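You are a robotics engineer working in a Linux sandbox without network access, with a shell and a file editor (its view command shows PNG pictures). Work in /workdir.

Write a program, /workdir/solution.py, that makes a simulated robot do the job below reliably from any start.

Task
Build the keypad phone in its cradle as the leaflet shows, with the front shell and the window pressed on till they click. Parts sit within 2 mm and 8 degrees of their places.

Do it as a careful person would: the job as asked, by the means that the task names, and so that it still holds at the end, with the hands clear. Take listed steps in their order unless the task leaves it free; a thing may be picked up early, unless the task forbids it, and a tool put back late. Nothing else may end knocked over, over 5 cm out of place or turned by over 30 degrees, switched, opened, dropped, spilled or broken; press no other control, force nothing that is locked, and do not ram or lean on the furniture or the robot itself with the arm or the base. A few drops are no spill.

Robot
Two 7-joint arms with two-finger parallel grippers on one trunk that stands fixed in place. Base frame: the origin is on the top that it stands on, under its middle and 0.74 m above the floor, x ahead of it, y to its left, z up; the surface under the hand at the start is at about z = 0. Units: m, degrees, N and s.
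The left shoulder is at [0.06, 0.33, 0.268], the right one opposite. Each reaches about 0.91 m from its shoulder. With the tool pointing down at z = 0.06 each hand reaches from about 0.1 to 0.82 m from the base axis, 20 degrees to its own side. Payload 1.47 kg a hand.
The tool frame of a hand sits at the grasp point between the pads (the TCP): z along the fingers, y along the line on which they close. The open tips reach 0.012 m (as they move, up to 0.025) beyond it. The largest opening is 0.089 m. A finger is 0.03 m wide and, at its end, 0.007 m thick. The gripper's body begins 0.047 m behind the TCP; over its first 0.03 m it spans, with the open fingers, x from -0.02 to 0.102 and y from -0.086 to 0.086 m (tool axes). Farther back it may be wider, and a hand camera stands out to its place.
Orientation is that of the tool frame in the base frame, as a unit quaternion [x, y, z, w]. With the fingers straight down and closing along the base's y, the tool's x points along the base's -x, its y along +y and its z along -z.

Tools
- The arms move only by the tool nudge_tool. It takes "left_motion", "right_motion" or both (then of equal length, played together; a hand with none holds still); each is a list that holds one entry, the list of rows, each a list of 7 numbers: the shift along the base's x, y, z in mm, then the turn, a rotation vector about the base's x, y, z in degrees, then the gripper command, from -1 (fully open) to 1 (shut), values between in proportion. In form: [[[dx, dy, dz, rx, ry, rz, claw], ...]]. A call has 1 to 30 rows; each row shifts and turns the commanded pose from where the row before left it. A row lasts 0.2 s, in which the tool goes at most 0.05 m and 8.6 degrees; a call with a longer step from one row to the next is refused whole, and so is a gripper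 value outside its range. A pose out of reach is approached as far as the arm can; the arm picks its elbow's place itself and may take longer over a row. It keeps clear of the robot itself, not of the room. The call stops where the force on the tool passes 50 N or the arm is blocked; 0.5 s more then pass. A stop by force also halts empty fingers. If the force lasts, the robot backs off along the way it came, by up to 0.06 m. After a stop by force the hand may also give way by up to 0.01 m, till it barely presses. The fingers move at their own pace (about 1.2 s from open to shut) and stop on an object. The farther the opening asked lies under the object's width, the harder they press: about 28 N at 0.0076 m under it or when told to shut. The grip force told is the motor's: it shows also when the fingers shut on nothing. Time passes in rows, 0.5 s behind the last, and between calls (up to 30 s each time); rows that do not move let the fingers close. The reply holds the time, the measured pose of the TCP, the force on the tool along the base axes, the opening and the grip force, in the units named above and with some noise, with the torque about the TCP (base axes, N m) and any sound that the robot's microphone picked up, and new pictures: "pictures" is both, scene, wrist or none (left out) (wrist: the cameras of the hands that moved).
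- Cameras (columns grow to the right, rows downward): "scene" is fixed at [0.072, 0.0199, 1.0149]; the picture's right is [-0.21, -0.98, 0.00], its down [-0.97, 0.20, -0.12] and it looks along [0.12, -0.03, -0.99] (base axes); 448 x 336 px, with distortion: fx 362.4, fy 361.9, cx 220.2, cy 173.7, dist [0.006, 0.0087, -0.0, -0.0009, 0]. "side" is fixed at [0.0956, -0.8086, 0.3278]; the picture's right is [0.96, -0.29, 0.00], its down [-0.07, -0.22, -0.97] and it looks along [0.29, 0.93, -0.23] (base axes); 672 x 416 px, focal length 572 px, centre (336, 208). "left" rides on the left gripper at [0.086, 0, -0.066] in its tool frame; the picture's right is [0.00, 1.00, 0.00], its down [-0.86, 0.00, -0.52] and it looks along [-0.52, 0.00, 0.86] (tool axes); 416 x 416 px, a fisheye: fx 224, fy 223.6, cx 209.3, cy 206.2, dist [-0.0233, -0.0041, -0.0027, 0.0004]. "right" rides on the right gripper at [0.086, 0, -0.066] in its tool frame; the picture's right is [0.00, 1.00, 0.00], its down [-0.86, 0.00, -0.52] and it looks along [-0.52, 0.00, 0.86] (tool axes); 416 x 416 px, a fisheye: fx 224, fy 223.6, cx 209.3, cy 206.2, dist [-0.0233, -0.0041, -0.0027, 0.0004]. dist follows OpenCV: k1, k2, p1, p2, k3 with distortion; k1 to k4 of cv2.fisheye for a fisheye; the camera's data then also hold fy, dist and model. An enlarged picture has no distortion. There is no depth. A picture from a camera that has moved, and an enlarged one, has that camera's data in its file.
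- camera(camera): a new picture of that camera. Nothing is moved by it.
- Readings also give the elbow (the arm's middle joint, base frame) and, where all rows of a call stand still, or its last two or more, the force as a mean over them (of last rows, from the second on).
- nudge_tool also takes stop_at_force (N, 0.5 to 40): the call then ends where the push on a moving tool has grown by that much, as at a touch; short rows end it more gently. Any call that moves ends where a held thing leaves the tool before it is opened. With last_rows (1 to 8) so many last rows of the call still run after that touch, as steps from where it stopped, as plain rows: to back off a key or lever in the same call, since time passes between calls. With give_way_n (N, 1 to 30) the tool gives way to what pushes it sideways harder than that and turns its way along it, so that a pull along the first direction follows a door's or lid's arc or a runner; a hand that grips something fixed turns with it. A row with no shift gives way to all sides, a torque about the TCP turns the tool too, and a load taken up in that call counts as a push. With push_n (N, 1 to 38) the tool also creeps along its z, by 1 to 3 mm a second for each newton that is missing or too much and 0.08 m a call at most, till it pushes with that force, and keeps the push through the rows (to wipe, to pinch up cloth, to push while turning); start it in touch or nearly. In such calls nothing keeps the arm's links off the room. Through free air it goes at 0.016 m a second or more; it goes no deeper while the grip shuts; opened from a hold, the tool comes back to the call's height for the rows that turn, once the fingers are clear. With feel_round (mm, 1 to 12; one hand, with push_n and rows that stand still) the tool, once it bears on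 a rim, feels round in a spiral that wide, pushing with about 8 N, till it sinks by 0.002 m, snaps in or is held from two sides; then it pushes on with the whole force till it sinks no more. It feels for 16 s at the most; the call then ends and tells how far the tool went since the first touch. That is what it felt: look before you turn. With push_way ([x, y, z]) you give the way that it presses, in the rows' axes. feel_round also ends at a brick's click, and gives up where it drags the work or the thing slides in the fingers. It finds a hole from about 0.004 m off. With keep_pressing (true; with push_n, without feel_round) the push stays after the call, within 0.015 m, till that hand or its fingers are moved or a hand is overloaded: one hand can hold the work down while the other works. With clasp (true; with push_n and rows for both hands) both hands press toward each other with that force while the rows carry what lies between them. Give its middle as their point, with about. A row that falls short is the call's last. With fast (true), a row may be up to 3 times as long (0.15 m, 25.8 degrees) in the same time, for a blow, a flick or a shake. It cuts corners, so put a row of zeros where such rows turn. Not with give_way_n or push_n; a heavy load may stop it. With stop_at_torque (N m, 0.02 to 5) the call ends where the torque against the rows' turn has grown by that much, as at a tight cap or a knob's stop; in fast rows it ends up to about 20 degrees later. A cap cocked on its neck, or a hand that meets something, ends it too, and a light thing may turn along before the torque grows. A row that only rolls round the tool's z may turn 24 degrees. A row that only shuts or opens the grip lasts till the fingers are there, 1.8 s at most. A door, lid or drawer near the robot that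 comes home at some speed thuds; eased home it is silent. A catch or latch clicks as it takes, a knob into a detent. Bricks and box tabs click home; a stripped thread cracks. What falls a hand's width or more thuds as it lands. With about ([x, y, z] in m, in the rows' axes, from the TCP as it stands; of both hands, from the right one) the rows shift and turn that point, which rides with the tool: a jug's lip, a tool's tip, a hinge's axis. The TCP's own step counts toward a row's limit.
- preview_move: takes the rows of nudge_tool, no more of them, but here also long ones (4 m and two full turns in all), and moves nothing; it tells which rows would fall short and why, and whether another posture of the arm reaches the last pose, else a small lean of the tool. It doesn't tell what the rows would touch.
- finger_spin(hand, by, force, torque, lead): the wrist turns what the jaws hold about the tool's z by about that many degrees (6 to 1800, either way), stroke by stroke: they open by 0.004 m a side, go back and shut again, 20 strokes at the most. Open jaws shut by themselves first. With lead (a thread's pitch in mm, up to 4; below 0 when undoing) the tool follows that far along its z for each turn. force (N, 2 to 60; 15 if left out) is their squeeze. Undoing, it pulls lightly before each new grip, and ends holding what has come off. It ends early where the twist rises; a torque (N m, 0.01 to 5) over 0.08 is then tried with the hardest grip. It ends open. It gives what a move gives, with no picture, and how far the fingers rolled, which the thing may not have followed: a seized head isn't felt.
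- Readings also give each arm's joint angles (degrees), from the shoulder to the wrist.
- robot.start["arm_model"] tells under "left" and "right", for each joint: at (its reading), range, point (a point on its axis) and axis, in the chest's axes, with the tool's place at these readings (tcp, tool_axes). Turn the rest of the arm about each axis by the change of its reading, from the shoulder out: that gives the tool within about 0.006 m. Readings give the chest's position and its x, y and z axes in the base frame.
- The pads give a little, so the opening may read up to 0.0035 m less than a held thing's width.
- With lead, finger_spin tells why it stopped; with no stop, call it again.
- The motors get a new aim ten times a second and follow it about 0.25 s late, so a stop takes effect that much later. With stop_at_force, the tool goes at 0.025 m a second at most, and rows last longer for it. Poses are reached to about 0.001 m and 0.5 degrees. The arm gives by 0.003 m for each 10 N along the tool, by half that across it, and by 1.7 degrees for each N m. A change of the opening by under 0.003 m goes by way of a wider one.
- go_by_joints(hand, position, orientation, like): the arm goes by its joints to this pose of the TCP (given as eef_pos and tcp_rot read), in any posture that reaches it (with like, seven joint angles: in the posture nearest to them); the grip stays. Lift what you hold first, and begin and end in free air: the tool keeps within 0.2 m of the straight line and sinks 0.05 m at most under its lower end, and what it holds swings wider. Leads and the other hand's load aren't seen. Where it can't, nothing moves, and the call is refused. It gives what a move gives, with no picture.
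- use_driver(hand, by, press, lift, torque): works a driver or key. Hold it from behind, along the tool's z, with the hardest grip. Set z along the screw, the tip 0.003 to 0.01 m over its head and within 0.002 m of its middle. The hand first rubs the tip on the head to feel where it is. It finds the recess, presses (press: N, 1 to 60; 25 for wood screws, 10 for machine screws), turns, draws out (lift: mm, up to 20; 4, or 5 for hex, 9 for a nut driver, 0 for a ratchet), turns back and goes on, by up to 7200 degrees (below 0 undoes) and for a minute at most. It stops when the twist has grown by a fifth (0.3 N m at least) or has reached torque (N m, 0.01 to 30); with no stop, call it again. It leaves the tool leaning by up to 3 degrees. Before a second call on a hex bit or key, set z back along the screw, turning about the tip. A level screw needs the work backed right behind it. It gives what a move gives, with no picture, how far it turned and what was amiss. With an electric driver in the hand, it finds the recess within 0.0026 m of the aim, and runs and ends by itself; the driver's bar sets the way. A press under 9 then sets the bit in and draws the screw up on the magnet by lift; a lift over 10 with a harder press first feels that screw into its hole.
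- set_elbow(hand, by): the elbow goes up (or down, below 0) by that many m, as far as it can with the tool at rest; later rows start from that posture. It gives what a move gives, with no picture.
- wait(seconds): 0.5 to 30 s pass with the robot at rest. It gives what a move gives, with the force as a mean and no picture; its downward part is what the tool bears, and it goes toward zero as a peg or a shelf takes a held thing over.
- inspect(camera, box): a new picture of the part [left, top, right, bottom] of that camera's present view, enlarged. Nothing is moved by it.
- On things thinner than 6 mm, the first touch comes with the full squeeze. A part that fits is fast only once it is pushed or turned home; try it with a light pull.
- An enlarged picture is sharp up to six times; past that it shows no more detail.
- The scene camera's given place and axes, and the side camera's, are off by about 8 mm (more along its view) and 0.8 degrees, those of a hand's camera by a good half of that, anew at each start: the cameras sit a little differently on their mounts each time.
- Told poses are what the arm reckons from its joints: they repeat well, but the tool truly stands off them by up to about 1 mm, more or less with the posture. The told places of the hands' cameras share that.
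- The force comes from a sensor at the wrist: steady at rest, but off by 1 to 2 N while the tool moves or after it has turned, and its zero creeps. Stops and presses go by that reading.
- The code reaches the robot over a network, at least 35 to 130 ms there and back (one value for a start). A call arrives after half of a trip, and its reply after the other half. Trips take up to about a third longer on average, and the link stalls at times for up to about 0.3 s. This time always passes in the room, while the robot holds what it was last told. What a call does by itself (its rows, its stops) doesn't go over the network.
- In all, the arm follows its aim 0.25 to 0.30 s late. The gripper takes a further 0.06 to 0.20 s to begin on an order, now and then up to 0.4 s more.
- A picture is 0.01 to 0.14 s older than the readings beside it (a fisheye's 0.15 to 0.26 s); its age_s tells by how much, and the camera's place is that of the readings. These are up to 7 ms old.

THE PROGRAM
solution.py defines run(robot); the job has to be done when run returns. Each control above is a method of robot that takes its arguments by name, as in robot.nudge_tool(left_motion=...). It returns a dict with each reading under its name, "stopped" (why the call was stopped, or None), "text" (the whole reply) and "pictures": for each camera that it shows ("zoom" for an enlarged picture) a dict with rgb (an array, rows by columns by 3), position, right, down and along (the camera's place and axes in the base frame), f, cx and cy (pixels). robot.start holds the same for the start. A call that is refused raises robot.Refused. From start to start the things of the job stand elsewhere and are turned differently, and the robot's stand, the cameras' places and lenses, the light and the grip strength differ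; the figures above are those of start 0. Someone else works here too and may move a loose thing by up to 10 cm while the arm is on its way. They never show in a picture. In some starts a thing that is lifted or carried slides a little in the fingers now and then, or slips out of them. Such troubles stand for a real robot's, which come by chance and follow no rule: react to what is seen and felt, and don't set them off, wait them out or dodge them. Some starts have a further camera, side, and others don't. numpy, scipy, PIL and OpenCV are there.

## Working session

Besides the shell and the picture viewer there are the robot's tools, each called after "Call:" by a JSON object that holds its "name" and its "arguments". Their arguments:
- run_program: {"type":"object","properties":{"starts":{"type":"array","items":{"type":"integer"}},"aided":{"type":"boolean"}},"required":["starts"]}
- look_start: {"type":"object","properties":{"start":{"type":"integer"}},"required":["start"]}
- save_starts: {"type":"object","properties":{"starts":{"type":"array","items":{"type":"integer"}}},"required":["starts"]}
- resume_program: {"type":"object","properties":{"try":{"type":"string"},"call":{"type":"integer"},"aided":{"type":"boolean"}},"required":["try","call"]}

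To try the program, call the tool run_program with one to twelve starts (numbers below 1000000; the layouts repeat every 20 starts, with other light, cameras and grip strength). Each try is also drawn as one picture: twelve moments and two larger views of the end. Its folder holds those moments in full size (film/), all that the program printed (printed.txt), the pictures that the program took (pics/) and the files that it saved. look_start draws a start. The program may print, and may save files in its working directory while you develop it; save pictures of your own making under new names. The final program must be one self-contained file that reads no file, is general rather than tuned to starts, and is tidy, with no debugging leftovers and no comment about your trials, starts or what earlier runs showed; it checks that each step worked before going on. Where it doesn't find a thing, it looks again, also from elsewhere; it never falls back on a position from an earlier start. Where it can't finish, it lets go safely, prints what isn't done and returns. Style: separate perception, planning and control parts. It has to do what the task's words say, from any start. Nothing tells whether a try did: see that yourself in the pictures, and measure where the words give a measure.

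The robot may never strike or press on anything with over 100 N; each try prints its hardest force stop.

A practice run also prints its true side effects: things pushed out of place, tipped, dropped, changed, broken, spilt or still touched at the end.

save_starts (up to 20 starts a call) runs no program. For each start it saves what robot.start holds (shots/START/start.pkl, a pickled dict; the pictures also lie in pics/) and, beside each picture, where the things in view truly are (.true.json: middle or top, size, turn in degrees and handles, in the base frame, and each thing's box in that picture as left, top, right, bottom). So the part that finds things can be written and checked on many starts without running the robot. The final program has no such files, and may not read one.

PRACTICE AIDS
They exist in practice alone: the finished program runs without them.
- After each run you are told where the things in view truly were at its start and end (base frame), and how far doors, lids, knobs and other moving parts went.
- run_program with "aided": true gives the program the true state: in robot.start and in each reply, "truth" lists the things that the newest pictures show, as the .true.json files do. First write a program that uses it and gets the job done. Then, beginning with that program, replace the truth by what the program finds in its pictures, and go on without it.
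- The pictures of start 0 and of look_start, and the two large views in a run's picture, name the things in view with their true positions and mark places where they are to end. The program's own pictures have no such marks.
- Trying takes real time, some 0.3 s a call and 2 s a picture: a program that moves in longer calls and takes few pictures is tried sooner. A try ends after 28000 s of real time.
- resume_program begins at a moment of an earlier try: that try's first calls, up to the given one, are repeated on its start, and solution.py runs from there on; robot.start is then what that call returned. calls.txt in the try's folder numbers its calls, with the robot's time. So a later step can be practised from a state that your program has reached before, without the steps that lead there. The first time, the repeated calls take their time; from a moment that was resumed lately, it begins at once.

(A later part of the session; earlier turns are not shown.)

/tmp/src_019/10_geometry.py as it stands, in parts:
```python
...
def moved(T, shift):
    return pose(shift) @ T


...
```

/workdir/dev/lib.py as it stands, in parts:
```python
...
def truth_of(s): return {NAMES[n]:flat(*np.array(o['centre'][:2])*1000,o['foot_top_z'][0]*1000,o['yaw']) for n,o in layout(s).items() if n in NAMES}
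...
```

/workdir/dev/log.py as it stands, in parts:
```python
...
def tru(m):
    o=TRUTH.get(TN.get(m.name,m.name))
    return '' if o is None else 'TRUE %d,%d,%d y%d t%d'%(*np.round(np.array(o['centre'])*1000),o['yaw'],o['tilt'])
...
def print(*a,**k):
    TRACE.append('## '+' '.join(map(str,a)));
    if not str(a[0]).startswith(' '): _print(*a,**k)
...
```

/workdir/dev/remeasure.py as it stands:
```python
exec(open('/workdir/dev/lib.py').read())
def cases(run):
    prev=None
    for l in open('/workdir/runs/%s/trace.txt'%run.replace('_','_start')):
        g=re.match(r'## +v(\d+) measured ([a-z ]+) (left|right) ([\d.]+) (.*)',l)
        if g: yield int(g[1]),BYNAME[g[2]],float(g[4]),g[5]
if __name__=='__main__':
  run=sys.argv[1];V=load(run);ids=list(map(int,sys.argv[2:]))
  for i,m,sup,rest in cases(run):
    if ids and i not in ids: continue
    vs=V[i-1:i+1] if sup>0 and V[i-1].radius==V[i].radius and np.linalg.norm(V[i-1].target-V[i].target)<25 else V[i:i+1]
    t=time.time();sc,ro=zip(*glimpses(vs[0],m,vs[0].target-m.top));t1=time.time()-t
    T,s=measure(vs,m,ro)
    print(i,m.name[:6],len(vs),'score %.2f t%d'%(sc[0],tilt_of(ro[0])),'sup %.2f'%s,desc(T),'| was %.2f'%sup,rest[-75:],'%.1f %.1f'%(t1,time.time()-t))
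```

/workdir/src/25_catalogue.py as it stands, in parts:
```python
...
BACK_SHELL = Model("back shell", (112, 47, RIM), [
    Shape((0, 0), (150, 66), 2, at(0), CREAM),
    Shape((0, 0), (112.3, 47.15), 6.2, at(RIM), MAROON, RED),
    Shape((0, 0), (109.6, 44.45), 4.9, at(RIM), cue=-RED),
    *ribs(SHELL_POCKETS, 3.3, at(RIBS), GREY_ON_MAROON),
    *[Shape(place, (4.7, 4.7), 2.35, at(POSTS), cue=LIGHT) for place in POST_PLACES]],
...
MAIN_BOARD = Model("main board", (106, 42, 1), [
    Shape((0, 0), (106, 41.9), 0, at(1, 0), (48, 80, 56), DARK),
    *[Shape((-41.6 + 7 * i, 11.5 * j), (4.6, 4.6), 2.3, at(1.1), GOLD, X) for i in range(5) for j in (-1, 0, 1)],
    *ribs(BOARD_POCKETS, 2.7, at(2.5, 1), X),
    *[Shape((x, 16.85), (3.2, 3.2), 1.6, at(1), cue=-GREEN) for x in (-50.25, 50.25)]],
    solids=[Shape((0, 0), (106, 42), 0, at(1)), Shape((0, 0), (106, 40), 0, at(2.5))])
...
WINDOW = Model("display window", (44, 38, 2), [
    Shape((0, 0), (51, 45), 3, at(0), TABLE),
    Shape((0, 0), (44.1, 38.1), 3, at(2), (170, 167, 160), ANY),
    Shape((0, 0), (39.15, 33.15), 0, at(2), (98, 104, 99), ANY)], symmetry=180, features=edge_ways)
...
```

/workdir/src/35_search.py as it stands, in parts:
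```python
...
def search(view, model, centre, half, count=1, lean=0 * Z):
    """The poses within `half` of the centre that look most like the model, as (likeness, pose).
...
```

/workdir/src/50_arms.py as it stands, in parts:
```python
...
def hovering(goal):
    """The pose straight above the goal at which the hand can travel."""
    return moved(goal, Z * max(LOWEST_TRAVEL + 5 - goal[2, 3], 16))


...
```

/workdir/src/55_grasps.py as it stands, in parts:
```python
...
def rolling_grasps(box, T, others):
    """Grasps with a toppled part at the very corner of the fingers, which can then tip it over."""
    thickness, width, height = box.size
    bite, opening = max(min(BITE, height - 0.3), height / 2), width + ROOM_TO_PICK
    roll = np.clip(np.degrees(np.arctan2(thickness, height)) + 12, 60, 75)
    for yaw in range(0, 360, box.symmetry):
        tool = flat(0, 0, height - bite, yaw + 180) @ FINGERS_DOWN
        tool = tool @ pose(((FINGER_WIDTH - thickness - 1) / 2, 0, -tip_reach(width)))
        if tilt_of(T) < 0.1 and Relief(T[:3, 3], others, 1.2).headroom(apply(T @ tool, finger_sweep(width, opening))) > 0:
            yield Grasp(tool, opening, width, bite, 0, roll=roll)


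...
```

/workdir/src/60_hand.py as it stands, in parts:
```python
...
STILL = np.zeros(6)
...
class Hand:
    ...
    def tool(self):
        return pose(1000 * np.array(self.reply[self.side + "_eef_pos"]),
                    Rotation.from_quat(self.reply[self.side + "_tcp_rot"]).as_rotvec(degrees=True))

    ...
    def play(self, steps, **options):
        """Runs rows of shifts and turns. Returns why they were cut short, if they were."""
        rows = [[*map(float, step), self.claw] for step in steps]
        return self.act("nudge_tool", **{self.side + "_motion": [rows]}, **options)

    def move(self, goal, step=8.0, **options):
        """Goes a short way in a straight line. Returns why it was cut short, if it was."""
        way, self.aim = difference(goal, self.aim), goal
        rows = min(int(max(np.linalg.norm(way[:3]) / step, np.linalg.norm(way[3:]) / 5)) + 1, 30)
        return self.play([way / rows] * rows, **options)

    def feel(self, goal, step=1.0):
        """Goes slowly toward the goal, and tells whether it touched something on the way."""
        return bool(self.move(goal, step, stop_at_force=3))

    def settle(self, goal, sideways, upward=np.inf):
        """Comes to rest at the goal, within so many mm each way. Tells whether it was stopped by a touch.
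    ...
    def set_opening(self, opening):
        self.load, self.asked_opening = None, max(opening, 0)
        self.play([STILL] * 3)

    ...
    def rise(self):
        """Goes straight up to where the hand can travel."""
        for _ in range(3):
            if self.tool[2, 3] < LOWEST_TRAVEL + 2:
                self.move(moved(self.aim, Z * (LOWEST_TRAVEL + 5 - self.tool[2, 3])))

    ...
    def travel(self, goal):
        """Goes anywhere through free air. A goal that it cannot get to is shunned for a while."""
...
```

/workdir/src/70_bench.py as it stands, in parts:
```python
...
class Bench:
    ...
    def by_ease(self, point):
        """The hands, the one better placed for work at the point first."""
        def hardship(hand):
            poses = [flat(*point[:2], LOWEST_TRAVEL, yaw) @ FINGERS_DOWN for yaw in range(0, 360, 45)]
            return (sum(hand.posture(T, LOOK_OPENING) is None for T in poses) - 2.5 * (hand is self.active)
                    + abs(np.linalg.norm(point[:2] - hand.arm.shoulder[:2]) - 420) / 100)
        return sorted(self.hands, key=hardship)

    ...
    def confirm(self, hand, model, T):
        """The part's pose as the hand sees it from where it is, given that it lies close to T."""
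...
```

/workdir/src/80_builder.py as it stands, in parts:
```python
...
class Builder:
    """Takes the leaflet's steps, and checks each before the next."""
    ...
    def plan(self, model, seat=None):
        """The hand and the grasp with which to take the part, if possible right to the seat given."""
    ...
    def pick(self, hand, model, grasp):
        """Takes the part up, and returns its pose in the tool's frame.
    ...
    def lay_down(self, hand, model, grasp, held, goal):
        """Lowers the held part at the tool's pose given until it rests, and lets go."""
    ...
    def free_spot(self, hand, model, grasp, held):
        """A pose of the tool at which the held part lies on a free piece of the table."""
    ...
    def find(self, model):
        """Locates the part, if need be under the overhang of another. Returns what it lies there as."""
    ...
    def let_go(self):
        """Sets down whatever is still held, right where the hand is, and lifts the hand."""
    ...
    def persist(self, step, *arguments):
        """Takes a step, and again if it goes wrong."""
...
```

```bash
cd /workdir && cat src/80_builder.py dev/log.py dev/t5.py dev/build.py
```

```text
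# --------------------------------------------------------------------------------------
# Control: building the phone
# --------------------------------------------------------------------------------------

TRIES_PER_PART = 14


class Builder:
    """Takes the leaflet's steps, and checks each before the next."""

    def __init__(self, robot):
        self.bench = Bench(robot)
        self.failed_grips = []          # the tool's poses at which the present part was not got hold of

    def plan(self, model, seat=None):
        """The hand and the grasp with which to take the part, if possible right to the seat given."""
        bench, choices = self.bench, []
        T = bench.lying[model]

        def cost(grasp):
            goal = T @ grasp.tool
            return grasp.cost + 2.5 * sum(np.linalg.norm(goal[:3, 3] - failed[:3, 3]) < 8
                                          and abs(goal[:3, 1] @ failed[:3, 1]) > 0.98 for failed in self.failed_grips)

        others, hands = bench.things(bench.active, without=model), bench.by_ease(T[:3, 3])
        for step, margin, good_enough in ((90, 1.2, COST_OF_REGRASP), (6, 1.2, 2 * COST_OF_REGRASP), (6, 0.4, np.inf)):
            options = [] if model in SEATS else [*rolling_grasps(model, T, others)]
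            options = sorted([*options, *grasps(model, T, others, seat, step, margin)], key=cost)
            for rank, hand in enumerate(hands):
                for grasp in options:
                    places = [T] if grasp.seat_yaw is None else [T, bench.seat(hand, model) @ turn(Z, grasp.seat_yaw)]
                    if all(hand.can_reach(place @ grasp.tool, grasp.opening) for place in places):
                        choices.append((cost(grasp) + rank, hand, grasp))
                        break
            if any(choice[0] < good_enough for choice in choices):
                break
        if not choices:
            raise Mishap(f"no hand can take the {model.name} where it lies")
        return min(choices, key=lambda choice: choice[0])[1:]

    @staticmethod
    def touch(hand, model, goal):
        """Sets the fingertips on the part. Returns how far above the goal they met it."""
        hand.set_opening(touching_opening(model))
        hand.travel(hovering(goal))
        if not hand.settle(moved(goal, 4 * Z), 0.7) and not hand.feel(moved(goal, -3.5 * Z)):
            raise Mishap(f"the fingers did not meet the {model.name}")
        return hand.tool[2, 3] - goal[2, 3]

    def pressing_pose(self, hand, model, T):
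        """The handiest pose for pressing on the part that lies at T."""
        choices = [(aside + np.linalg.norm(difference(goal, hand.tool)[3:]) / 12, goal)
                   for aside, goal in pressing_poses(model, T, self.bench.things(hand, without=model))
                   if hand.can_reach(goal, touching_opening(model))]
        if not choices:
            raise Mishap(f"the fingers cannot get at the {model.name}")
        return min(choices, key=lambda choice: choice[0])[1]

    def pick(self, hand, model, grasp):
        """Takes the part up, and returns its pose in the tool's frame.

        Touch tells a part's height better than sight does, so one bound for its seat is felt first.
        """
        bench, T = self.bench, self.bench.lying[model]
        bench.use(hand)
        self.failed_grips.append(T @ grasp.tool)
        if grasp.seat_yaw is not None:
            T = moved(T, Z * self.touch(hand, model, touching(model, T, T @ grasp.tool)))
            hand.rise()
        hand.set_opening(grasp.opening)
        hand.travel(hovering(T @ grasp.tool))
        T = bench.lying[model] = bench.confirm(hand, model, T)
        goal, scraping = T @ grasp.tool, grasp.bite < 3
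        if not hand.settle(goal @ pose(-(grasp.bite + 2.5) * Z), 0.6):
            if scraping or grasp.seat_yaw is None:
                hand.feel(moved(goal, -1.5 * Z))
            else:
                hand.settle(goal, 0.7, 0.35)
        if hand.tool[2, 3] - goal[2, 3] > 1:
            raise Mishap(f"something is in the fingers' way beside the {model.name}")
        hand.grip(model, grasp.width, **({"push_n": 6} if scraping else {}))
        held = inverse(hand.tool) @ T
        self.failed_grips.pop()
        hand.rise()
        return moved(held, -Y * apply(held, model.top)[1])

    def lay_down(self, hand, model, grasp, held, goal):
        """Lowers the held part at the tool's pose given until it rests, and lets go."""
        hand.travel(hovering(goal))
        if not hand.feel(moved(goal, 8 * Z), step=4):
            hand.feel(moved(goal, -4 * Z))
        T = hand.tool @ held
        self.bench.lying[model] = flat(*T[:3, 3], yaw_of(T))
        hand.set_opening(grasp.opening + 2)
        hand.rise()

    def free_spot(self, hand, model, grasp, held):
        """A pose of the tool at which the held part lies on a free piece of the table."""
        bench, now = self.bench, hand.tool @ turn(Y, grasp.roll)
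        lowest = np.r_[apply(now @ held, model.corners), apply(now, finger_sweep(0, grasp.opening))][:, 2].min()
        foot, others = np.r_[apply(now @ held, model.top)[:2], lowest], bench.things(hand, without=model)
        places = free_places(model, others, bench.room, hand.phone[:3, 3])
        for place, yaw in itertools.product(places, (0, 45, -45, 90, -90, 135, -135, 180)):
            goal = flat(*place, yaw) @ moved(now, -foot)
            if not grasp.roll or has_room_for_hand(goal, grasp.opening, others, bench.room):
                if hand.can_reach(hovering(goal) if grasp.roll else goal, grasp.opening):
                    return goal
        return bench.lying[model] @ inverse(held)

    def insert(self, hand, model, grasp, held):
        """Sets the held part into its seat and lets go. Returns False, still holding it, if it will not go in."""
        bench, seat_turn = self.bench, turn(Z, grasp.seat_yaw)
        hand.travel(hovering(bench.seat(hand, model) @ seat_turn @ inverse(held)))
        view = hand.view(apply(hand.tool @ held, model.top), model.radius + 7)
        seen, support = best_fit([view], model, [hand.tool @ moved(held, slide * X) for slide in (0, -2.5, 2.5, -5, 5)],
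                                 (3, 3, 0, 0.2, 0.2, 3))
        slide = difference(seen, hand.tool @ held)
        if support > 0.45:
            if np.linalg.norm(slide[:3]) > 2 or np.linalg.norm(slide[3:5]) > 3:
                return False
            held = inverse(hand.tool) @ seen
        bench.sight_seat(hand, model, hand.tool @ held)
        goal = bench.seat(hand, model) @ seat_turn @ inverse(held)
        if not (self.poise(hand, goal, grasp.drop) if grasp.drop else self.feel_in(hand, goal)):
            return False
        bench.lying[model] = goal @ held
        hand.set_opening(grasp.width + ROOM_TO_RELEASE)
        hand.rise()
        return True

    @staticmethod
    def poise(hand, goal, drop):
        """Holds a part just over its pocket, touching nothing. Tells whether that worked."""
        hand.settle(moved(goal, (drop + 3) * Z), 0.8)
        return any(not hand.settle(moved(goal, (drop + higher) * Z), 0.3, 0.4) for higher in (0, 0.5, 1))

    @staticmethod
    def feel_in(hand, goal):
        """Lowers a part onto its seat, trying a little to each side if it catches. Tells whether that worked."""
        for way in (0 * X, X, -X, Y, -Y):
            aim = goal @ pose(0.8 * way)
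            if not hand.settle(moved(aim, 7 * Z), 0.3):
                hand.feel(moved(aim, -2 * Z))
            if hand.tool[2, 3] - goal[2, 3] < (2 if hand.load in CLICKING else 1.3):
                return True
        return False

    def bring(self, model):
        """Takes the part to its seat, or to where it can be taken better. Tells whether it is in its seat."""
        hand, grasp = self.plan(model, self.bench.seat(self.bench.active, model) if model in SEATS else None)
        try:
            held = self.pick(hand, model, grasp)
            if grasp.seat_yaw is None:
                self.lay_down(hand, model, grasp, held, self.free_spot(hand, model, grasp, held))
            elif self.insert(hand, model, grasp, held):
                return True
            else:
                self.lay_down(hand, model, grasp, held, self.bench.lying[model] @ inverse(held))
        except Slip:
            self.bench.lying[model] = flat(*apply(hand.tool, 24 * Z)[:2], 8)
            raise
        return False

    def coax(self, hand, model):
        """Slides a part that rests on the edge of its seat into it, under the fingertips."""
        T, seat = self.bench.lying[model], self.bench.seat(hand, model)
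        self.touch(hand, model, self.pressing_pose(hand, model, T))
        way = np.r_[seat[:2, 3] - T[:2, 3], 0]
        hand.push(4, np.r_[way + 0.8 * unit(way), Z * wrap(yaw_of(seat) - yaw_of(T), model.symmetry)])
        hand.withdraw()
        self.bench.lying[model] = self.bench.seat(hand, model, like=T)

    def press_home(self, hand, model):
        """Presses on the part in its seat with the fingertips, till it clicks if it is one that does."""
        bench = self.bench
        T = bench.lying[model] = bench.confirm(hand, model, bench.lying[model])
        if not bench.is_at_seat(hand, model, (2.5, 10)):
            raise Mishap(f"the {model.name} lies beside its seat")
        expected = self.pressing_pose(hand, model, bench.seat(hand, model, like=T))
        self.touch(hand, model, expected)
        for force in (10, 20, 32) if model in CLICKING else (8,):
            if not hand.clicks if model in CLICKING else hand.tool[2, 3] - expected[2, 3] > 0.6:
                hand.push(force)
        height = hand.tool[2, 3] - expected[2, 3]
        hand.withdraw()
        bench.sight_seat(hand, model, T)
        bench.lying[model] = bench.confirm(hand, model, bench.seat(hand, model, like=T))
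        print("   PRESSED", round(height, 2), hand.clicks)
        if not -2.5 < height < 1 or not bench.is_at_seat(hand, model, (1.5, 6)):
            raise Mishap(f"the {model.name} does not sit in its seat")
        if model in CLICKING and not hand.clicks:
            raise Mishap(f"the {model.name} has not clicked")
        bench.built[model] = inverse(hand.phone) @ bench.lying.pop(model)

    def shift_on_stand(self, model, side):
        """Sets a part toward one corner of its stand, to bare what may lie under its overhang."""
        bench, stand = self.bench, STANDS[model]
        if bench.locate(model):
            hand, grasp = self.plan(model)
            held = self.pick(hand, model, grasp)
            place = bench.lying[stand] @ pose((side * (stand.size[0] / 2 - 9), side * 5, stand.size[2]))
            self.lay_down(hand, model, grasp, held, place @ inverse(held))

    def find(self, model):
        """Locates the part, if need be under the overhang of another. Returns what it lies there as."""
        bench = self.bench
        if body := bench.locate(model):
            return body
        for cover, side in itertools.product(STANDS, (1, -1)):
            if model.is_small and cover in bench.lying and STANDS[cover] in bench.lying:
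                self.persist(self.shift_on_stand, cover, side)
                if body := bench.locate(model, [bench.lying[STANDS[cover]][:3, 3]]):
                    return body
        raise Mishap(f"the {model.name} is nowhere to be seen")

    def install(self, model):
        """Gets the part into its seat, starting over as often as something goes wrong."""
        bench, coaxed = self.bench, 0
        self.failed_grips.clear()
        bench.room.shunned.clear()
        for hand in bench.hands:
            hand.clicks = 0
        for _ in range(TRIES_PER_PART):
            body = self.find(model)
            try:
                if body is model and coaxed < 3 and bench.is_at_seat(bench.active, model, (4.5, 25)):
                    coaxed += 1
                    self.coax(bench.active, model)
                else:
                    coaxed = 0
                    if not self.bring(body):
                        continue
                return self.press_home(bench.active, model)
            except Mishap as mishap:
                print(f"Trying again: {mishap}.")
                self.let_go()
        raise Mishap(f"the {model.name} would not go in")

    def let_go(self):
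        """Sets down whatever is still held, right where the hand is, and lifts the hand."""
        hand = self.bench.active
        if hand is not None:
            with contextlib.suppress(Slip):
                if hand.load:
                    hand.feel(moved(hand.aim, Z * (15 - hand.aim[2, 3])), step=3)
            hand.set_opening(min(hand.opening + ROOM_TO_RELEASE, FULL_OPENING))
            hand.rise()

    def persist(self, step, *arguments):
        """Takes a step, and again if it goes wrong."""
        for _ in range(3):
            try:
                return step(*arguments)
            except Mishap as mishap:
                print(f"Trying again: {mishap}.")
                self.let_go()
        return step(*arguments)

    def build(self):
        bench = self.bench
        for step in (bench.clear_hands, bench.find_cradle, bench.find_leaflet):
            self.persist(step)
        for hand in bench.by_ease(bench.cradle[:3, 3]):
            self.persist(bench.calibrate, hand)
        self.persist(bench.survey)
        for model in SEATS:
            self.install(model)


def run(robot):
    builder = Builder(robot)
    try:
        builder.build()
    except Mishap as mishap:
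        print(f"Giving up: {mishap}.")
    finally:
        with contextlib.suppress(Mishap):
            builder.let_go()
            builder.bench.use(None)
    missing = [model.name for model in SEATS if model not in builder.bench.built]
    print(f"Not done: {', '.join(missing)}." if missing else "The phone is built.")
import pickle,time,sys
np.set_printoptions(suppress=True,linewidth=200,precision=2)
LOG=[];TRACE=[];T0=time.time();TRUTH={}
TN={'battery':'grey battery','display':'small display'}
def desc(T): return '%s y%.1f t%.1f'%(T[:3,3].round(1),yaw_of(T),tilt_of(T))
def tru(m):
    o=TRUTH.get(TN.get(m.name,m.name))
    return '' if o is None else 'TRUE %d,%d,%d y%d t%d'%(*np.round(np.array(o['centre'])*1000),o['yaw'],o['tilt'])
_print=print
def print(*a,**k):
    TRACE.append('## '+' '.join(map(str,a)));
    if not str(a[0]).startswith(' '): _print(*a,**k)
def wrap_(cls,name,after,before=None):
    f=getattr(cls,name)
    def g(self,*a,**k):
        if before: before(self,*a,**k)
        r=f(self,*a,**k)
        if after: after(r,self,*a,**k)
        return r
    setattr(cls,name,g)
def _call(r,h,c,**k):
    for o in r.get('truth') or []: TRUTH[o['name']]=o
    if c=='inspect': h.raw=r['pictures']['zoom'];return
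    if c in('wait','preview_move'): return
    s=h.side;rows=k.get(s+'_motion',[[[0]*7]])[0]
    TRACE.append('%.0f %s %s %s %s pos %s F %s open %.1f/%.1f g%.0f %s %s'%(r['t'],s[0],c[:5],np.sum(rows,axis=0)[:3].round(1),{a:b for a,b in k.items() if a in('push_n','stop_at_force')} or '',(1000*np.array(r[s+'_eef_pos'])).round(1),r[s+'_ft_force'],1000*r[s+'_opening'],h.asked_opening,r[s+'_finger_force'],(r['stopped'] or '')[:75],r.get('heard') or ''))
    if r.get('heard'): print('   heard',r['heard'])
wrap_(Hand,'call',_call)
def _view(v,h,centre,radius):
    LOG.append(dict(pic={k:h.raw[k] for k in('rgb','f','cx','cy')},camera=v.camera,tool=h.tool,opening=h.opening,side=h.side,centre=np.array(centre),radius=radius,truth=dict(TRUTH)))
wrap_(Hand,'view',_view)
_bf=best_fit;LAST=[0]
def best_fit(*a,**k):
    r=_bf(*a,**k);LAST[0]=r[1]
    if len(a)>3 and a[3]==(3,3,0,0.2,0.2,3):
        t=LOG[-1]['tool'];print('   v%d in hand %.2f'%(len(LOG)-1,r[1]),difference(inverse(t)@r[0],inverse(t)@a[2][0]).round(1),tru(a[1]),'exp',apply(a[2][0],a[1].top/2).round(1))
    if len(a[0])==1: LOG[-1].setdefault('fits',[]).append((a[1].name,a[2][0],r[0]))
    return r
_me=measure;SUP=[]
def measure(*a):
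    r=_me(*a);SUP.append(r[1]);return r
wrap_(Bench,'measure',lambda r,b,m,n:print('   v%d measured'%(len(LOG)-1),m.name,b.active.side,'%.2f'%(SUP+[0])[0],'/'.join('%.2f'%x for x in SUP[1:]),'NONE near %s'%n[:3,3].round() if r is None else desc(r[1])+('' if r[0] is m else ' BOX%s'%r[0].size),tru(m)),lambda *a:SUP.clear())
wrap_(Bench,'confirm',lambda r,b,h,m,T:print('   v%d confirm %.2f'%(len(LOG)-1,LAST[0]),difference(r,T)[[0,1,5]].round(1)))
wrap_(Bench,'sight_seat',lambda r,b,h,m,T:print('   v%d seat %.2f'%(len(LOG)-1,LAST[0]),difference(h.phone,h.old)[[0,1,5]].round(1)),lambda b,h,m,T:setattr(h,'old',h.phone))
wrap_(Bench,'calibrate',lambda r,b,h:print('   v%d calibrated'%(len(LOG)-1),h.side,desc(h.phone)))
wrap_(Bench,'find_leaflet',lambda r,b:print('   v%d cradle'%(len(LOG)-1),desc(b.cradle),'leaflet',desc(b.room.leaflet)))
def _sv(r,b):
    out=[]
    for m in SEATS:
        o=TRUTH.get(TN.get(m.name,m.name))
        if m not in b.lying: out.append(m.name+' MISSING')
        elif o and np.linalg.norm(1000*np.array(o['centre'][:2])-b.lying[m][:2,3])>6: out.append(m.name+' OFF '+desc(b.lying[m])+tru(m))
    print('   v%d survey'%(len(LOG)-1),out,[desc(b.lying[m]) for m in PARTS_BOARDS if m in b.lying])
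wrap_(Bench,'survey',_sv)
wrap_(Builder,'install',None,lambda b,m:print('   ===== %s t=%.0f real %.0f'%(m.name,b.bench.active.reply['t'],time.time()-T0)))
def _pl(r,b,m,*_):
    h,g=r;b.g=g;print('   plan',h.side,'cost %.1f w%.0f bite %.1f drop %.1f off %.0f tilt %.0f'%(g.cost,g.width,g.bite,g.drop,apply(inverse(g.tool),m.top)[0],180-tilt_of(g.tool)),g.seat_yaw,g.roll or '')
wrap_(Builder,'plan',_pl)
def _fl(r,h,goal,step=1.0):
    if (step==1 or r) and sys._getframe(2).f_code.co_name!='touch': print('   feel',r,difference(h.tool,goal)[:3].round(1))
wrap_(Hand,'feel',_fl)
wrap_(Hand,'grip',lambda r,h,*a,**k:print('   grip %.1f %.0fN'%(h.opening,h.reply[h.side+'_finger_force']),k or ''))
_tc=Builder.touch
def touch(*a):
    r=_tc(*a);print('   touch %.1f'%r);return r
Builder.touch=staticmethod(touch)
def _st(r,h,goal,s,u=9):
    if u<9: print('   settle',r,len(TRACE)-h.n0,difference(h.tool,goal)[:3].round(1))
wrap_(Hand,'settle',_st,lambda h,*a:setattr(h,'n0',len(TRACE)))
Mishap.__init__=lambda s,*a:(Exception.__init__(s,*a),print('   !',str(a[0]).replace('go_by_joints was refused: it found no way there; nothing moved','R')[:50]))[0]
wrap_(Builder,'coax',None,lambda b,h,m:print('coax',m.name,difference(b.bench.seat(h,m,like=b.bench.lying[m]),b.bench.lying[m]).round(1)))
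wrap_(Bench,'is_at_seat',lambda r,b,h,m,w:w[0]==1.5 and print('   off',difference(b.seat(h,m,like=b.lying[m]),b.lying[m])[[0,1,5]].round(1)))
wrap_(Builder,'lay_down',lambda r,b,h,m,*a:print('laid down',m.name))
wrap_(Builder,'press_home',lambda r,b,h,m:print('   done',tru(m)))
wrap_(Hand,'creep',lambda r,h,g,j:print('   crept',(h.joints-j).round()),lambda h,g,j:print('   creep',h.side,desc(h.tool),desc(g)))
_run=run
def run(robot):
    try: _run(robot)
    finally:
        pickle.dump(LOG,open('views.pkl','wb'));open('trace.txt','w').write('\n'.join(TRACE)+'\n');_print('real',round(time.time()-T0))
def quick(robot):
    b=Builder(robot);bench=b.bench
    for step in (bench.clear_hands, bench.find_cradle, bench.find_leaflet): b.persist(step)
    hand=bench.by_ease(bench.cradle[:3, 3])[0];b.persist(bench.calibrate, hand);bench.hands=[hand]
    return b,bench,hand
def fresh(robot,hand):
    for o in robot.camera(camera=hand.side).get('truth') or []: TRUTH[o['name']]=o
def run(robot):
    b,bench,hand=quick(robot)
    for m in SEATS:
        o=TRUTH.get(TN.get(m.name,m.name))
        if o: bench.lying[m]=flat(*1000*np.array(o['centre'][:2]),1000*o['foot_top_z'][0],o['yaw'])
    m=WINDOW if bench.cradle[1,3]>70 else MAIN_BOARD
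    b.find(m);hand,g=b.plan(m);held=b.pick(hand,m,g)
    goal=flat(180,bench.cradle[1,3]+(-10 if m is WINDOW else 0),3,0 if m is WINDOW else -90)@inverse(held)
    b.lay_down(hand,m,g,held,goal)
    for push,sq,pitch,roll in [(p,s,0,0) for p in (3,12,24,36) for s in (1,2,4.5)]+[(20,1.5,10,0),(20,3,25,0),(20,1.5,0,3),(20,3,0,3)]:
        b.find(m);hand,g=b.plan(m);T=bench.lying[m]
        hand.set_opening(g.width+3.5);tip=pose(Z*tip_reach(g.width))
        goal=T@g.tool@tip@pose(15*X*(pitch>0))@pose(-15*X)@turn(Y,pitch)@pose(15*X)@turn(X,roll)@inverse(tip)
        hand.travel(hovering(goal));hand.settle(moved(goal,5*Z),0.5);hand.feel(moved(goal,-3*Z));z0=hand.tool[2,3]
        hand.push(push);z1=hand.tool[2,3]
        hand.asked_opening=g.width-sq;hand.play([STILL]*6,push_n=push);hand.aim=hand.tool
        s='push %d sq %.1f p%d r%d z %.1f %.1f %.1f open %.1f g%.0f F%.0f'%(push,sq,pitch,roll,z0,z1,hand.tool[2,3],hand.opening,hand.reply[hand.side+'_finger_force'],hand.reply[hand.side+'_ft_force'][2])
        hand.move(moved(hand.aim,Z*25),step=2);fresh(robot,hand)
        print(s,'-> %.1f g%.0f'%(hand.opening,hand.reply[hand.side+'_finger_force']),tru(m))
        hand.feel(moved(goal,2*Z),step=3);hand.set_opening(g.width+6);hand.rise()
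import glob,sys
parts=[open(f).read().strip('\n') for f in sorted(glob.glob('/workdir/src/*.py'))]
parts+=[open(f'/workdir/dev/{n}.py').read() for n in sys.argv[1:]]
open('/workdir/solution.py','w').write('\n\n\n'.join(parts).rstrip('\n')+'\n')
```

```bash
cd /workdir && sed -i 's/+ 12, 60, 75)/+ 12, 60, 68)/' src/55_grasps.py && python3 dev/build.py log && cat dev/mkcases.py dev/evalcases.py dev/lib.py dev/ed.py dev/p.sh dev/views.py
```

```text
# collects all measure cases with truth into dev/cases.pkl
exec(open('/workdir/dev/remeasure.py').read().split('if __name__')[0])
import os
TN={'battery':'grey battery','display':'small display'}
C=pickle.load(open('/workdir/dev/cases.pkl','rb')) if os.path.exists('/workdir/dev/cases.pkl') else {}
for d in sys.argv[1:]:
    run=os.path.basename(d).replace('_start','_')
    if not os.path.exists(d+'/views.pkl'): continue
    L=pickle.load(open(d+'/views.pkl','rb'));nn=0;prev=-1
    for i,m,sup,rest in cases(run):
        ids=[i]
        while ids[0]-1>prev and len(ids)<3 and L[ids[0]-1]['radius']==L[i]['radius'] and np.linalg.norm(L[ids[0]-1]['centre']-L[i]['centre'])<35: ids.insert(0,ids[0]-1)
        prev=i
        o=L[i]['truth'].get(TN.get(m.name,m.name))
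        if o is None: continue
        there=np.linalg.norm(1000*np.array(o['centre'][:2])-L[ids[0]]['centre'][:2])<20
        if not there:
            nn+=1
            if nn>14: continue
        C[run,i]=dict(model=m.name,views=[{k:v for k,v in L[j].items() if k not in('truth','fits')} for j in ids],true=o,there=there,was=(sup,rest))
pickle.dump(C,open('/workdir/dev/cases.pkl','wb'));print(len(C),sum(c['there'] for c in C.values()))
# evalcases.py [filter words] [k/n]
exec(open('/workdir/dev/lib.py').read())
cv2.setNumThreads(1)
args=[a for a in sys.argv[1:] if '/' not in a and a!='-v'];k,n=next((map(int,a.split('/')) for a in sys.argv[1:] if '/' in a),(0,1))
_me=measure;SUP=[]
def measure(*a):
    r=_me(*a);SUP.append(r[1]);return r
def judge(c):
    m=c['m'];V=[mkview(l) for l in c['views']][:2];near=V[0].target-m.top;SUP.clear()
    seen={b:glimpses(V[0],b,near) for b in (m,*toppled(m))};sc=[f[0][0] for f in seen.values()]
    seen={b:f for b,f in seen.items() if f[0][0]>(0.45 if m.is_small else 0.25)}
    r=identify(V,m,seen);o=c['true'];ok=not c['there'];d=''
    if r:
        b,T=r;P=T if b is m else T@toppled(m)[b];e=apply(P,m.top/2)-1000*np.array(o['centre'])
        ok=np.linalg.norm(e[:2])<2.5 and abs(e[2])<3 and abs(tilt_of(P)-o['tilt'])<max(5,70/m.radius) and (o['tilt']>60 or abs(wrap(yaw_of(P)-o['yaw'],m.symmetry))<4+o['tilt']/4)
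        d=desc(T)+('' if b is m else ' BOX%s'%b.size)
    return ok,'%s %s n%d sc %s sup %s %s | %s y%d t%d %s'%(c['key'],m.name[:9],len(V),np.array(sc),np.array(SUP),d,np.round(1000*np.array(o['centre'])),o['yaw'],o['tilt'],'' if c['there'] else 'ABSENT')
if __name__=='__main__':
    N=B=0;t0=time.time()
    for i,c in enumerate(all_cases()):
        tag='%s:%d %s t%d %s'%(*c['key'],c['model'],c['true']['tilt'],('tilted' if c['true']['tilt']>2 else 'level')+(' toppled' if c['true']['tilt']>60 else '') if c['there'] else 'absent')
        if i%n!=k or not all(re.search(a,tag) for a in args): continue
        ok,line=judge(c);N+=1;B+=not ok
        if not ok or '-v' in sys.argv: print('  ' if ok else 'XX',line,flush=True)
    print(N,'cases',B,'bad',round(time.time()-t0),'s')
import glob,sys,pickle,time
sys.path.insert(0,'/workdir/dev')
for f in sorted(glob.glob('/workdir/src/*.py')): exec(compile(open(f).read(),f,'exec'))
from layouts import layout
np.set_printoptions(suppress=True,linewidth=200,precision=2)
def true_leaflet(s):
    o=layout(s)['leaflet'];return flat(*np.array(o['centre'][:2])*1000,0,o['yaw']+90)@pose((-96.5,0,0))@turn(Y,-55)
def arms_of(st):
    chest=frame(1000*np.array(st['chest position']),st['chest axes'])
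    return [Arm(st['arm_model'][k],chest) for k in('left','right')]
def load(run):
    L=pickle.load(open(glob.glob('/workdir/runs/%s'%run.replace('_start','_').replace('_','_start'))[0]+'/views.pkl','rb'));V=[]
    for l in L:
        v=View(l['pic'],l['camera'],l['centre'],l['radius']);v.l=l;v.tool=l['tool']
        for b in hand_outlines(l['opening']): v.hide(apply(l['tool'],b))
        V.append(v)
    return V
def draw(view,items,sc=2,reach=0.6):
    im=(view.rgb*(0.6+0.4*view.visible[...,None])*1.2).clip(0,255).astype(np.uint8)[...,::-1]
    im=cv2.resize(im,None,fx=sc,fy=sc,interpolation=cv2.INTER_CUBIC)
    for model,T in items:
        e=Edges(view,model,T,reach)
        for p,m in zip(view.project(apply(T,e.points)),e.misses(T)):
            cv2.circle(im,tuple(np.round((p+.5)*sc-.5).astype(int).tolist()),1,(0,255,0) if abs(m)<1 else (0,0,255),-1)
    return im
def show(ims,cols=3,out='a'):
    H=max(i.shape[0] for i in ims);W=max(i.shape[1] for i in ims);m=np.zeros((-(-len(ims)//cols)*H,min(cols,len(ims))*W,3),np.uint8)
    for k,i in enumerate(ims): m[k//cols*H:k//cols*H+i.shape[0],k%cols*W:k%cols*W+i.shape[1]]=i
    cv2.imwrite(f'/workdir/v/{out}.png',m)
NAMES={'back shell':BACK_SHELL,'vibration motor':MOTOR,'camera module':CAMERA,'loudspeaker':LOUDSPEAKER,'antenna block':ANTENNA,'grey battery':BATTERY,'earpiece':EARPIECE,'main board':MAIN_BOARD,'front shell':FRONT_SHELL,'display window':WINDOW,'small display':DISPLAY,'key mat':KEY_MAT}
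def truth_of(s): return {NAMES[n]:flat(*np.array(o['centre'][:2])*1000,o['foot_top_z'][0]*1000,o['yaw']) for n,o in layout(s).items() if n in NAMES}
def desc(T): return '%s y%.1f t%.1f'%(T[:3,3],yaw_of(T),tilt_of(T))
import re
BYNAME={m.name:m for m in SEATS}
def pairs(run):
    out=[];last=None
    for l in open(glob.glob('/workdir/runs/%s'%run.replace('_start','_').replace('_','_start'))[0]+'/printed.txt'):
        g=re.match(r' *\[view (\d+)',l)
        if g: last=int(g[1])
        g=re.match(r'measured ([a-z ]+) (left|right)',l)
        if g: out.append((BYNAME[g[1]],last-1))
    return out
def mkview(l):
    v=View(l['pic'],l['camera'],l['centre'],l['radius']);v.l=l;v.tool=l['tool']
    for b in hand_outlines(l['opening']): v.hide(apply(l['tool'],b))
    return v
def all_cases():
    for k,c in pickle.load(open('/workdir/dev/cases.pkl','rb')).items():
        c['m']=BYNAME[c['model']];c['key']=k;yield c
def sub(f,a,b):
    import glob
    f=glob.glob('/workdir/src/%s*'%f)[0]
    s=open(f).read();assert s.count(a)==1,(f,a,s.count(a));open(f,'w').write(s.replace(a,b))
def between(f,a,b,new):
    import glob
    f=glob.glob('/workdir/src/%s*'%f)[0]
    s=open(f).read();i=s.index(a);j=s.index(b,i) if b else len(s);open(f,'w').write(s[:i]+new+s[j:])
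#!/bin/bash
# p.sh 014_22 [from] [to]
grep "^##" /workdir/runs/${1/_/_start}/trace.txt | cut -c3- | sed -n "/${2:-cradle}/,/${3:-ZZZZ}/p" | tr -s ' ' | sed 's/\[ /[/g; s/ \]/]/g' | awk '/=====|Trying|measured|Giving|survey|laid/{printf "\n"} {printf "%s;",$0}' | cut -c1-${W:-600}; echo
import sys,pickle,cv2,numpy as np,glob
# views.py run ids... [run ids...] (a-b ranges) ; out v/a.png
ims=[]
for a in sys.argv[1:]:
    if '_' in a: L=pickle.load(open(glob.glob('/workdir/runs/%s*'%a.replace('_','_start',1).replace('startstart','start'))[0]+'/views.pkl','rb'));continue
    if '-' in a: x,y=a.split('-');ids=range(int(x),min(int(y)+1,len(L)))
    else: ids=[int(a)]
    ims+=[(i,L[i]['pic']['rgb']) for i in ids]
n=len(ims);cols=min(n,4 if n<=12 else 6);S=416 if n<=3 else 330 if n<=12 else 260
m=np.zeros((-(-n//cols)*S,cols*S,3),np.uint8)
for k,(i,im) in enumerate(ims):
    im=cv2.resize(im[...,::-1],(S,S),interpolation=cv2.INTER_AREA);cv2.putText(im,str(i),(3,14),0,.5,(0,255,255))
    m[k//cols*S:k//cols*S+S,k%cols*S:k%cols*S+S]=im
cv2.imwrite('/workdir/v/a.png',m)
```

```bash
cd /workdir && grep -h -B2 "! the .* slipped" runs/01[5-9]*/trace.txt | grep -v "^--" | cut -c1-190 | head -60; echo; python3 - <<'E'
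import re,glob,numpy as np
rows=[]
for f in glob.glob('/workdir/runs/019*/trace.txt'):
    for l in open(f):
        g=re.search(r'open ([\d.-]+)/([\d.]+) g(\d+)',l)
        if g: rows.append([float(x) for x in g.groups()])
r=np.array(rows);d=r[:,0]-r[:,1]
for lo,hi in((-9,-1),(-1,-.5),(-.5,0),(0,.5),(.5,1),(1,2),(2,3),(3,9)):
    k=(d>=lo)&(d<hi);print(lo,hi,k.sum(),np.percentile(r[k,2],[0,50,95,99,100]) if k.any() else '')
k=(r[:,2]<1)&(abs(d)<2)
for lo in range(0,90,6):
    kk=k&(r[:,1]>=lo)&(r[:,1]<lo+6)
    if kk.any(): print(lo,kk.sum(),d[kk].mean().round(2),d[kk].std().round(2))
E
grep "^## push" runs/022_*/trace.txt
```

```text
448 r nudge [ 0.   0.  32.2]  pos [330.  245.6  63. ] F [0.2, 0.1, -0.2] open 34.0/28.0 g16  
452 r go_by [0 0 0]  pos [298.5  51.9  64.8] F [0.1, -0.3, -0.5] open 27.5/28.0 g0 stopped (right hand): the held thing left the tool; the commanded pose is n 
##    ! the battery slipped out of the fingers
444 l nudge [ 0.   0.  32.1]  pos [429.4 306.5  62.8] F [0.1, 0.0, -0.2] open 34.0/28.0 g18  
447 l go_by [0 0 0]  pos [384.4 146.7  62.7] F [0.0, -0.2, -0.3] open 28.0/28.0 g0 stopped (left hand): the held thing left the tool; the commanded pose is no 
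##    ! the battery slipped out of the fingers
530 l nudge [ 0.  0. 37.]  pos [191.9  20.1  63. ] F [0.3, 0.0, -0.3] open 34.0/28.0 g18  
532 l go_by [0 0 0]  pos [291.6  33.6  63.5] F [0.1, -0.2, 0.4] open 27.6/28.0 g0 stopped (left hand): the held thing left the tool; the commanded pose is no 
##    ! the battery slipped out of the fingers
322 r nudge [ 0.   0.  35.1]  pos [134.5 245.8  63.1] F [0.7, -0.2, 0.2] open 14.0/8.0 g14  
325 r go_by [0 0 0]  pos [235.2 136.2  66. ] F [-0.3, -0.6, -0.6] open 8.4/8.0 g0 stopped (right hand): the held thing left the tool; the commanded pose is n 
##    ! the loudspeaker slipped out of the fingers

-9 -1 8 [0. 2. 5. 5. 5.]
-1 -0.5 124 [0.   0.   0.   0.77 1.  ]
-0.5 0 1261 [0. 0. 0. 0. 0.]
0 0.5 2081 [ 0.  0. 22. 23. 24.]
0.5 1 294 [0. 0. 0. 0. 0.]
1 2 5 [0. 0. 0. 0. 0.]
2 3 132 [ 4.    7.   25.45 27.   27.  ]
3 9 925 [ 1. 17. 26. 27. 28.]
0 163 -0.37 0.5
6 63 -0.29 0.29
12 638 -0.05 0.26
18 166 0.07 0.28
24 188 -0.02 0.24
30 16 0.02 0.11
36 371 0.06 0.32
42 170 0.08 0.24
48 125 0.02 0.38
54 5 1.1 0.0
60 1068 0.03 0.36
84 198 -0.09 0.06
runs/022_start26/trace.txt:## push 3 sq 1.0 p0 r0 z 23.5 23.5 24.0 open 41.9 g3 F3 -> 41.9 g3 TRUE 180,20,31 y-90 t0
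runs/022_start26/trace.txt:## push 3 sq 2.0 p0 r0 z 23.8 23.6 24.1 open 41.9 g5 F2 -> 41.9 g5 TRUE 179,18,29 y-89 t0
runs/022_start26/trace.txt:## push 3 sq 4.5 p0 r0 z 23.6 23.6 24.1 open 41.9 g12 F3 -> 41.9 g12 TRUE 179,18,30 y-89 t0
runs/022_start26/trace.txt:## push 12 sq 1.0 p0 r0 z 23.5 23.2 23.8 open 41.9 g4 F12 -> 41.9 g4 TRUE 179,16,26 y-89 t0
runs/022_start26/trace.txt:## push 12 sq 2.0 p0 r0 z 23.4 23.1 24.0 open 41.9 g3 F12 -> 41.9 g4 TRUE 177,15,26 y-89 t0
runs/022_start26/trace.txt:## push 12 sq 4.5 p0 r0 z 23.6 23.3 24.1 open 41.9 g13 F11 -> 41.9 g13 TRUE 176,14,26 y-88 t0
runs/022_start26/trace.txt:## push 24 sq 1.0 p0 r0 z 26.2 23.2 24.0 open 42.9 g8 F24 -> 41.9 g3 TRUE 174,13,22 y-88 t0
runs/022_start26/trace.txt:## push 24 sq 2.0 p0 r0 z 26.3 23.1 24.0 open 41.9 g6 F23 -> 41.9 g6 TRUE 173,11,22 y-88 t0
runs/022_start26/trace.txt:## push 24 sq 4.5 p0 r0 z 26.1 22.9 23.8 open 41.9 g14 F24 -> 41.9 g12 TRUE 172,10,22 y-88 t0
runs/022_start26/trace.txt:## push 36 sq 1.0 p0 r0 z 25.8 22.5 23.5 open 44.0 g8 F37 -> 41.9 g2 TRUE 170,9,17 y-88 t0
runs/022_start26/trace.txt:## push 36 sq 2.0 p0 r0 z 26.1 22.6 23.7 open 42.9 g12 F36 -> 41.9 g5 TRUE 170,8,17 y-88 t0
runs/022_start26/trace.txt:## push 36 sq 4.5 p0 r0 z 26.0 22.9 23.8 open 41.9 g15 F35 -> 41.9 g13 TRUE 168,6,18 y-88 t0
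runs/022_start26/trace.txt:## push 20 sq 1.5 p10 r0 z 28.6 25.3 25.9 open 42.4 g6 F21 -> 41.9 g6 TRUE 168,6,24 y-88 t0
runs/022_start34/trace.txt:## push 3 sq 1.0 p0 r0 z 23.7 23.6 24.7 open 40.7 g0 F2 -> 40.7 g0 TRUE 180,24,1 y-91 t0
runs/022_start34/trace.txt:## push 3 sq 2.0 p0 r0 z 23.9 23.8 25.1 open 40.5 g0 F0 -> 40.5 g0 TRUE 180,24,1 y-91 t0
runs/022_start34/trace.txt:## push 3 sq 4.5 p0 r0 z 23.7 23.7 24.9 open 36.3 g1 F4 -> 37.5 g0 TRUE 112,75,1 y-93 t0
runs/022_start34/trace.txt:## push 12 sq 1.0 p0 r0 z 25.7 25.4 26.1 open 41.6 g4 F14 -> 41.2 g3 TRUE 112,75,21 y-93 t0
```

```bash
cd /workdir && python3 - <<'E'
exec(open('/workdir/dev/lib.py').read())
print([(s,int(truth_of(s)[BACK_SHELL][1,3])) for s in range(20)])
E
cat > dev/t5.py <<'E'
def quick(robot):
    b=Builder(robot);bench=b.bench
    for step in (bench.clear_hands, bench.find_cradle, bench.find_leaflet): b.persist(step)
    hand=bench.by_ease(bench.cradle[:3, 3])[0];b.persist(bench.calibrate, hand);bench.hands=[hand]
    return b,bench,hand
def fresh(robot,hand):
    for o in robot.camera(camera=hand.side).get('truth') or []: TRUTH[o['name']]=o
def run(robot):
    b,bench,hand=quick(robot);b.persist(bench.survey)
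    m=WINDOW if bench.cradle[1,3]>70 else MAIN_BOARD
    b.find(m);hand,g=b.plan(m);held=b.pick(hand,m,g)
    b.lay_down(hand,m,g,held,b.free_spot(hand,m,g,held))
    trials=[(6,1),(12,1),(24,1),(6,2),(12,2),(24,2),(12,3),(24,4),(3,1.5)] if m is WINDOW else [(6,1),(12,1),(24,1),(3,3.5),(6,3.5),(6,4.5),(12,4.5),(12,6),(24,4.5)]
    for push,sq in trials:
      try:
        b.find(m);hand,g=b.plan(m);T=bench.lying[m]
        hand.set_opening(g.width+3.5)
        hand.travel(hovering(T@g.tool));T=bench.confirm(hand,m,T);goal=T@g.tool
        hand.settle(moved(goal,5*Z),0.5);hand.feel(moved(goal,-3*Z));z0=hand.tool[2,3]
        hand.push(push);z1=hand.tool[2,3]
        hand.asked_opening=g.width-sq;hand.play([STILL]*6,push_n=push);hand.aim=hand.tool
        st=lambda:' -> %.1f g%.1f'%(hand.opening,hand.reply[hand.side+'_finger_force'])
        s='push %d sq %.1f on %.1f z %.1f %.1f %.1f F%.0f'%(push,sq,T[2,3],z0,z1,hand.tool[2,3],hand.reply[hand.side+'_ft_force'][2])+st()
        hand.move(moved(hand.aim,Z*25),step=2);s+=st();hand.rise()
        hand.travel(moved(hovering(goal),(20,60,30)));hand.travel(hovering(goal));fresh(robot,hand)
        print(s+st(),tru(m))
        hand.feel(moved(goal,2*Z),step=3);hand.set_opening(g.width+6);hand.rise()
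      except Mishap as e:
        print('EXC',e);b.let_go()
E
python3 dev/build.py t5 log
```

```text
[(0, 20), (1, -80), (2, 120), (3, 120), (4, 20), (5, 20), (6, 20), (7, -80), (8, 120), (9, -30), (10, 20), (11, -80), (12, -80), (13, 20), (14, 20), (15, -80), (16, -30), (17, 320), (18, 20), (19, 20)]
```

```bash
cd /workdir && cp dev/cases.pkl /tmp/cases_before021.pkl && python3 dev/mkcases.py runs/021_* && (python3 dev/evalcases.py 0/2 > /tmp/ev0.txt 2>&1 &) ; (cd /workdir; python3 dev/evalcases.py 1/2 > /tmp/ev1.txt 2>&1 &) ; echo started
```

```text
383 282
started
```

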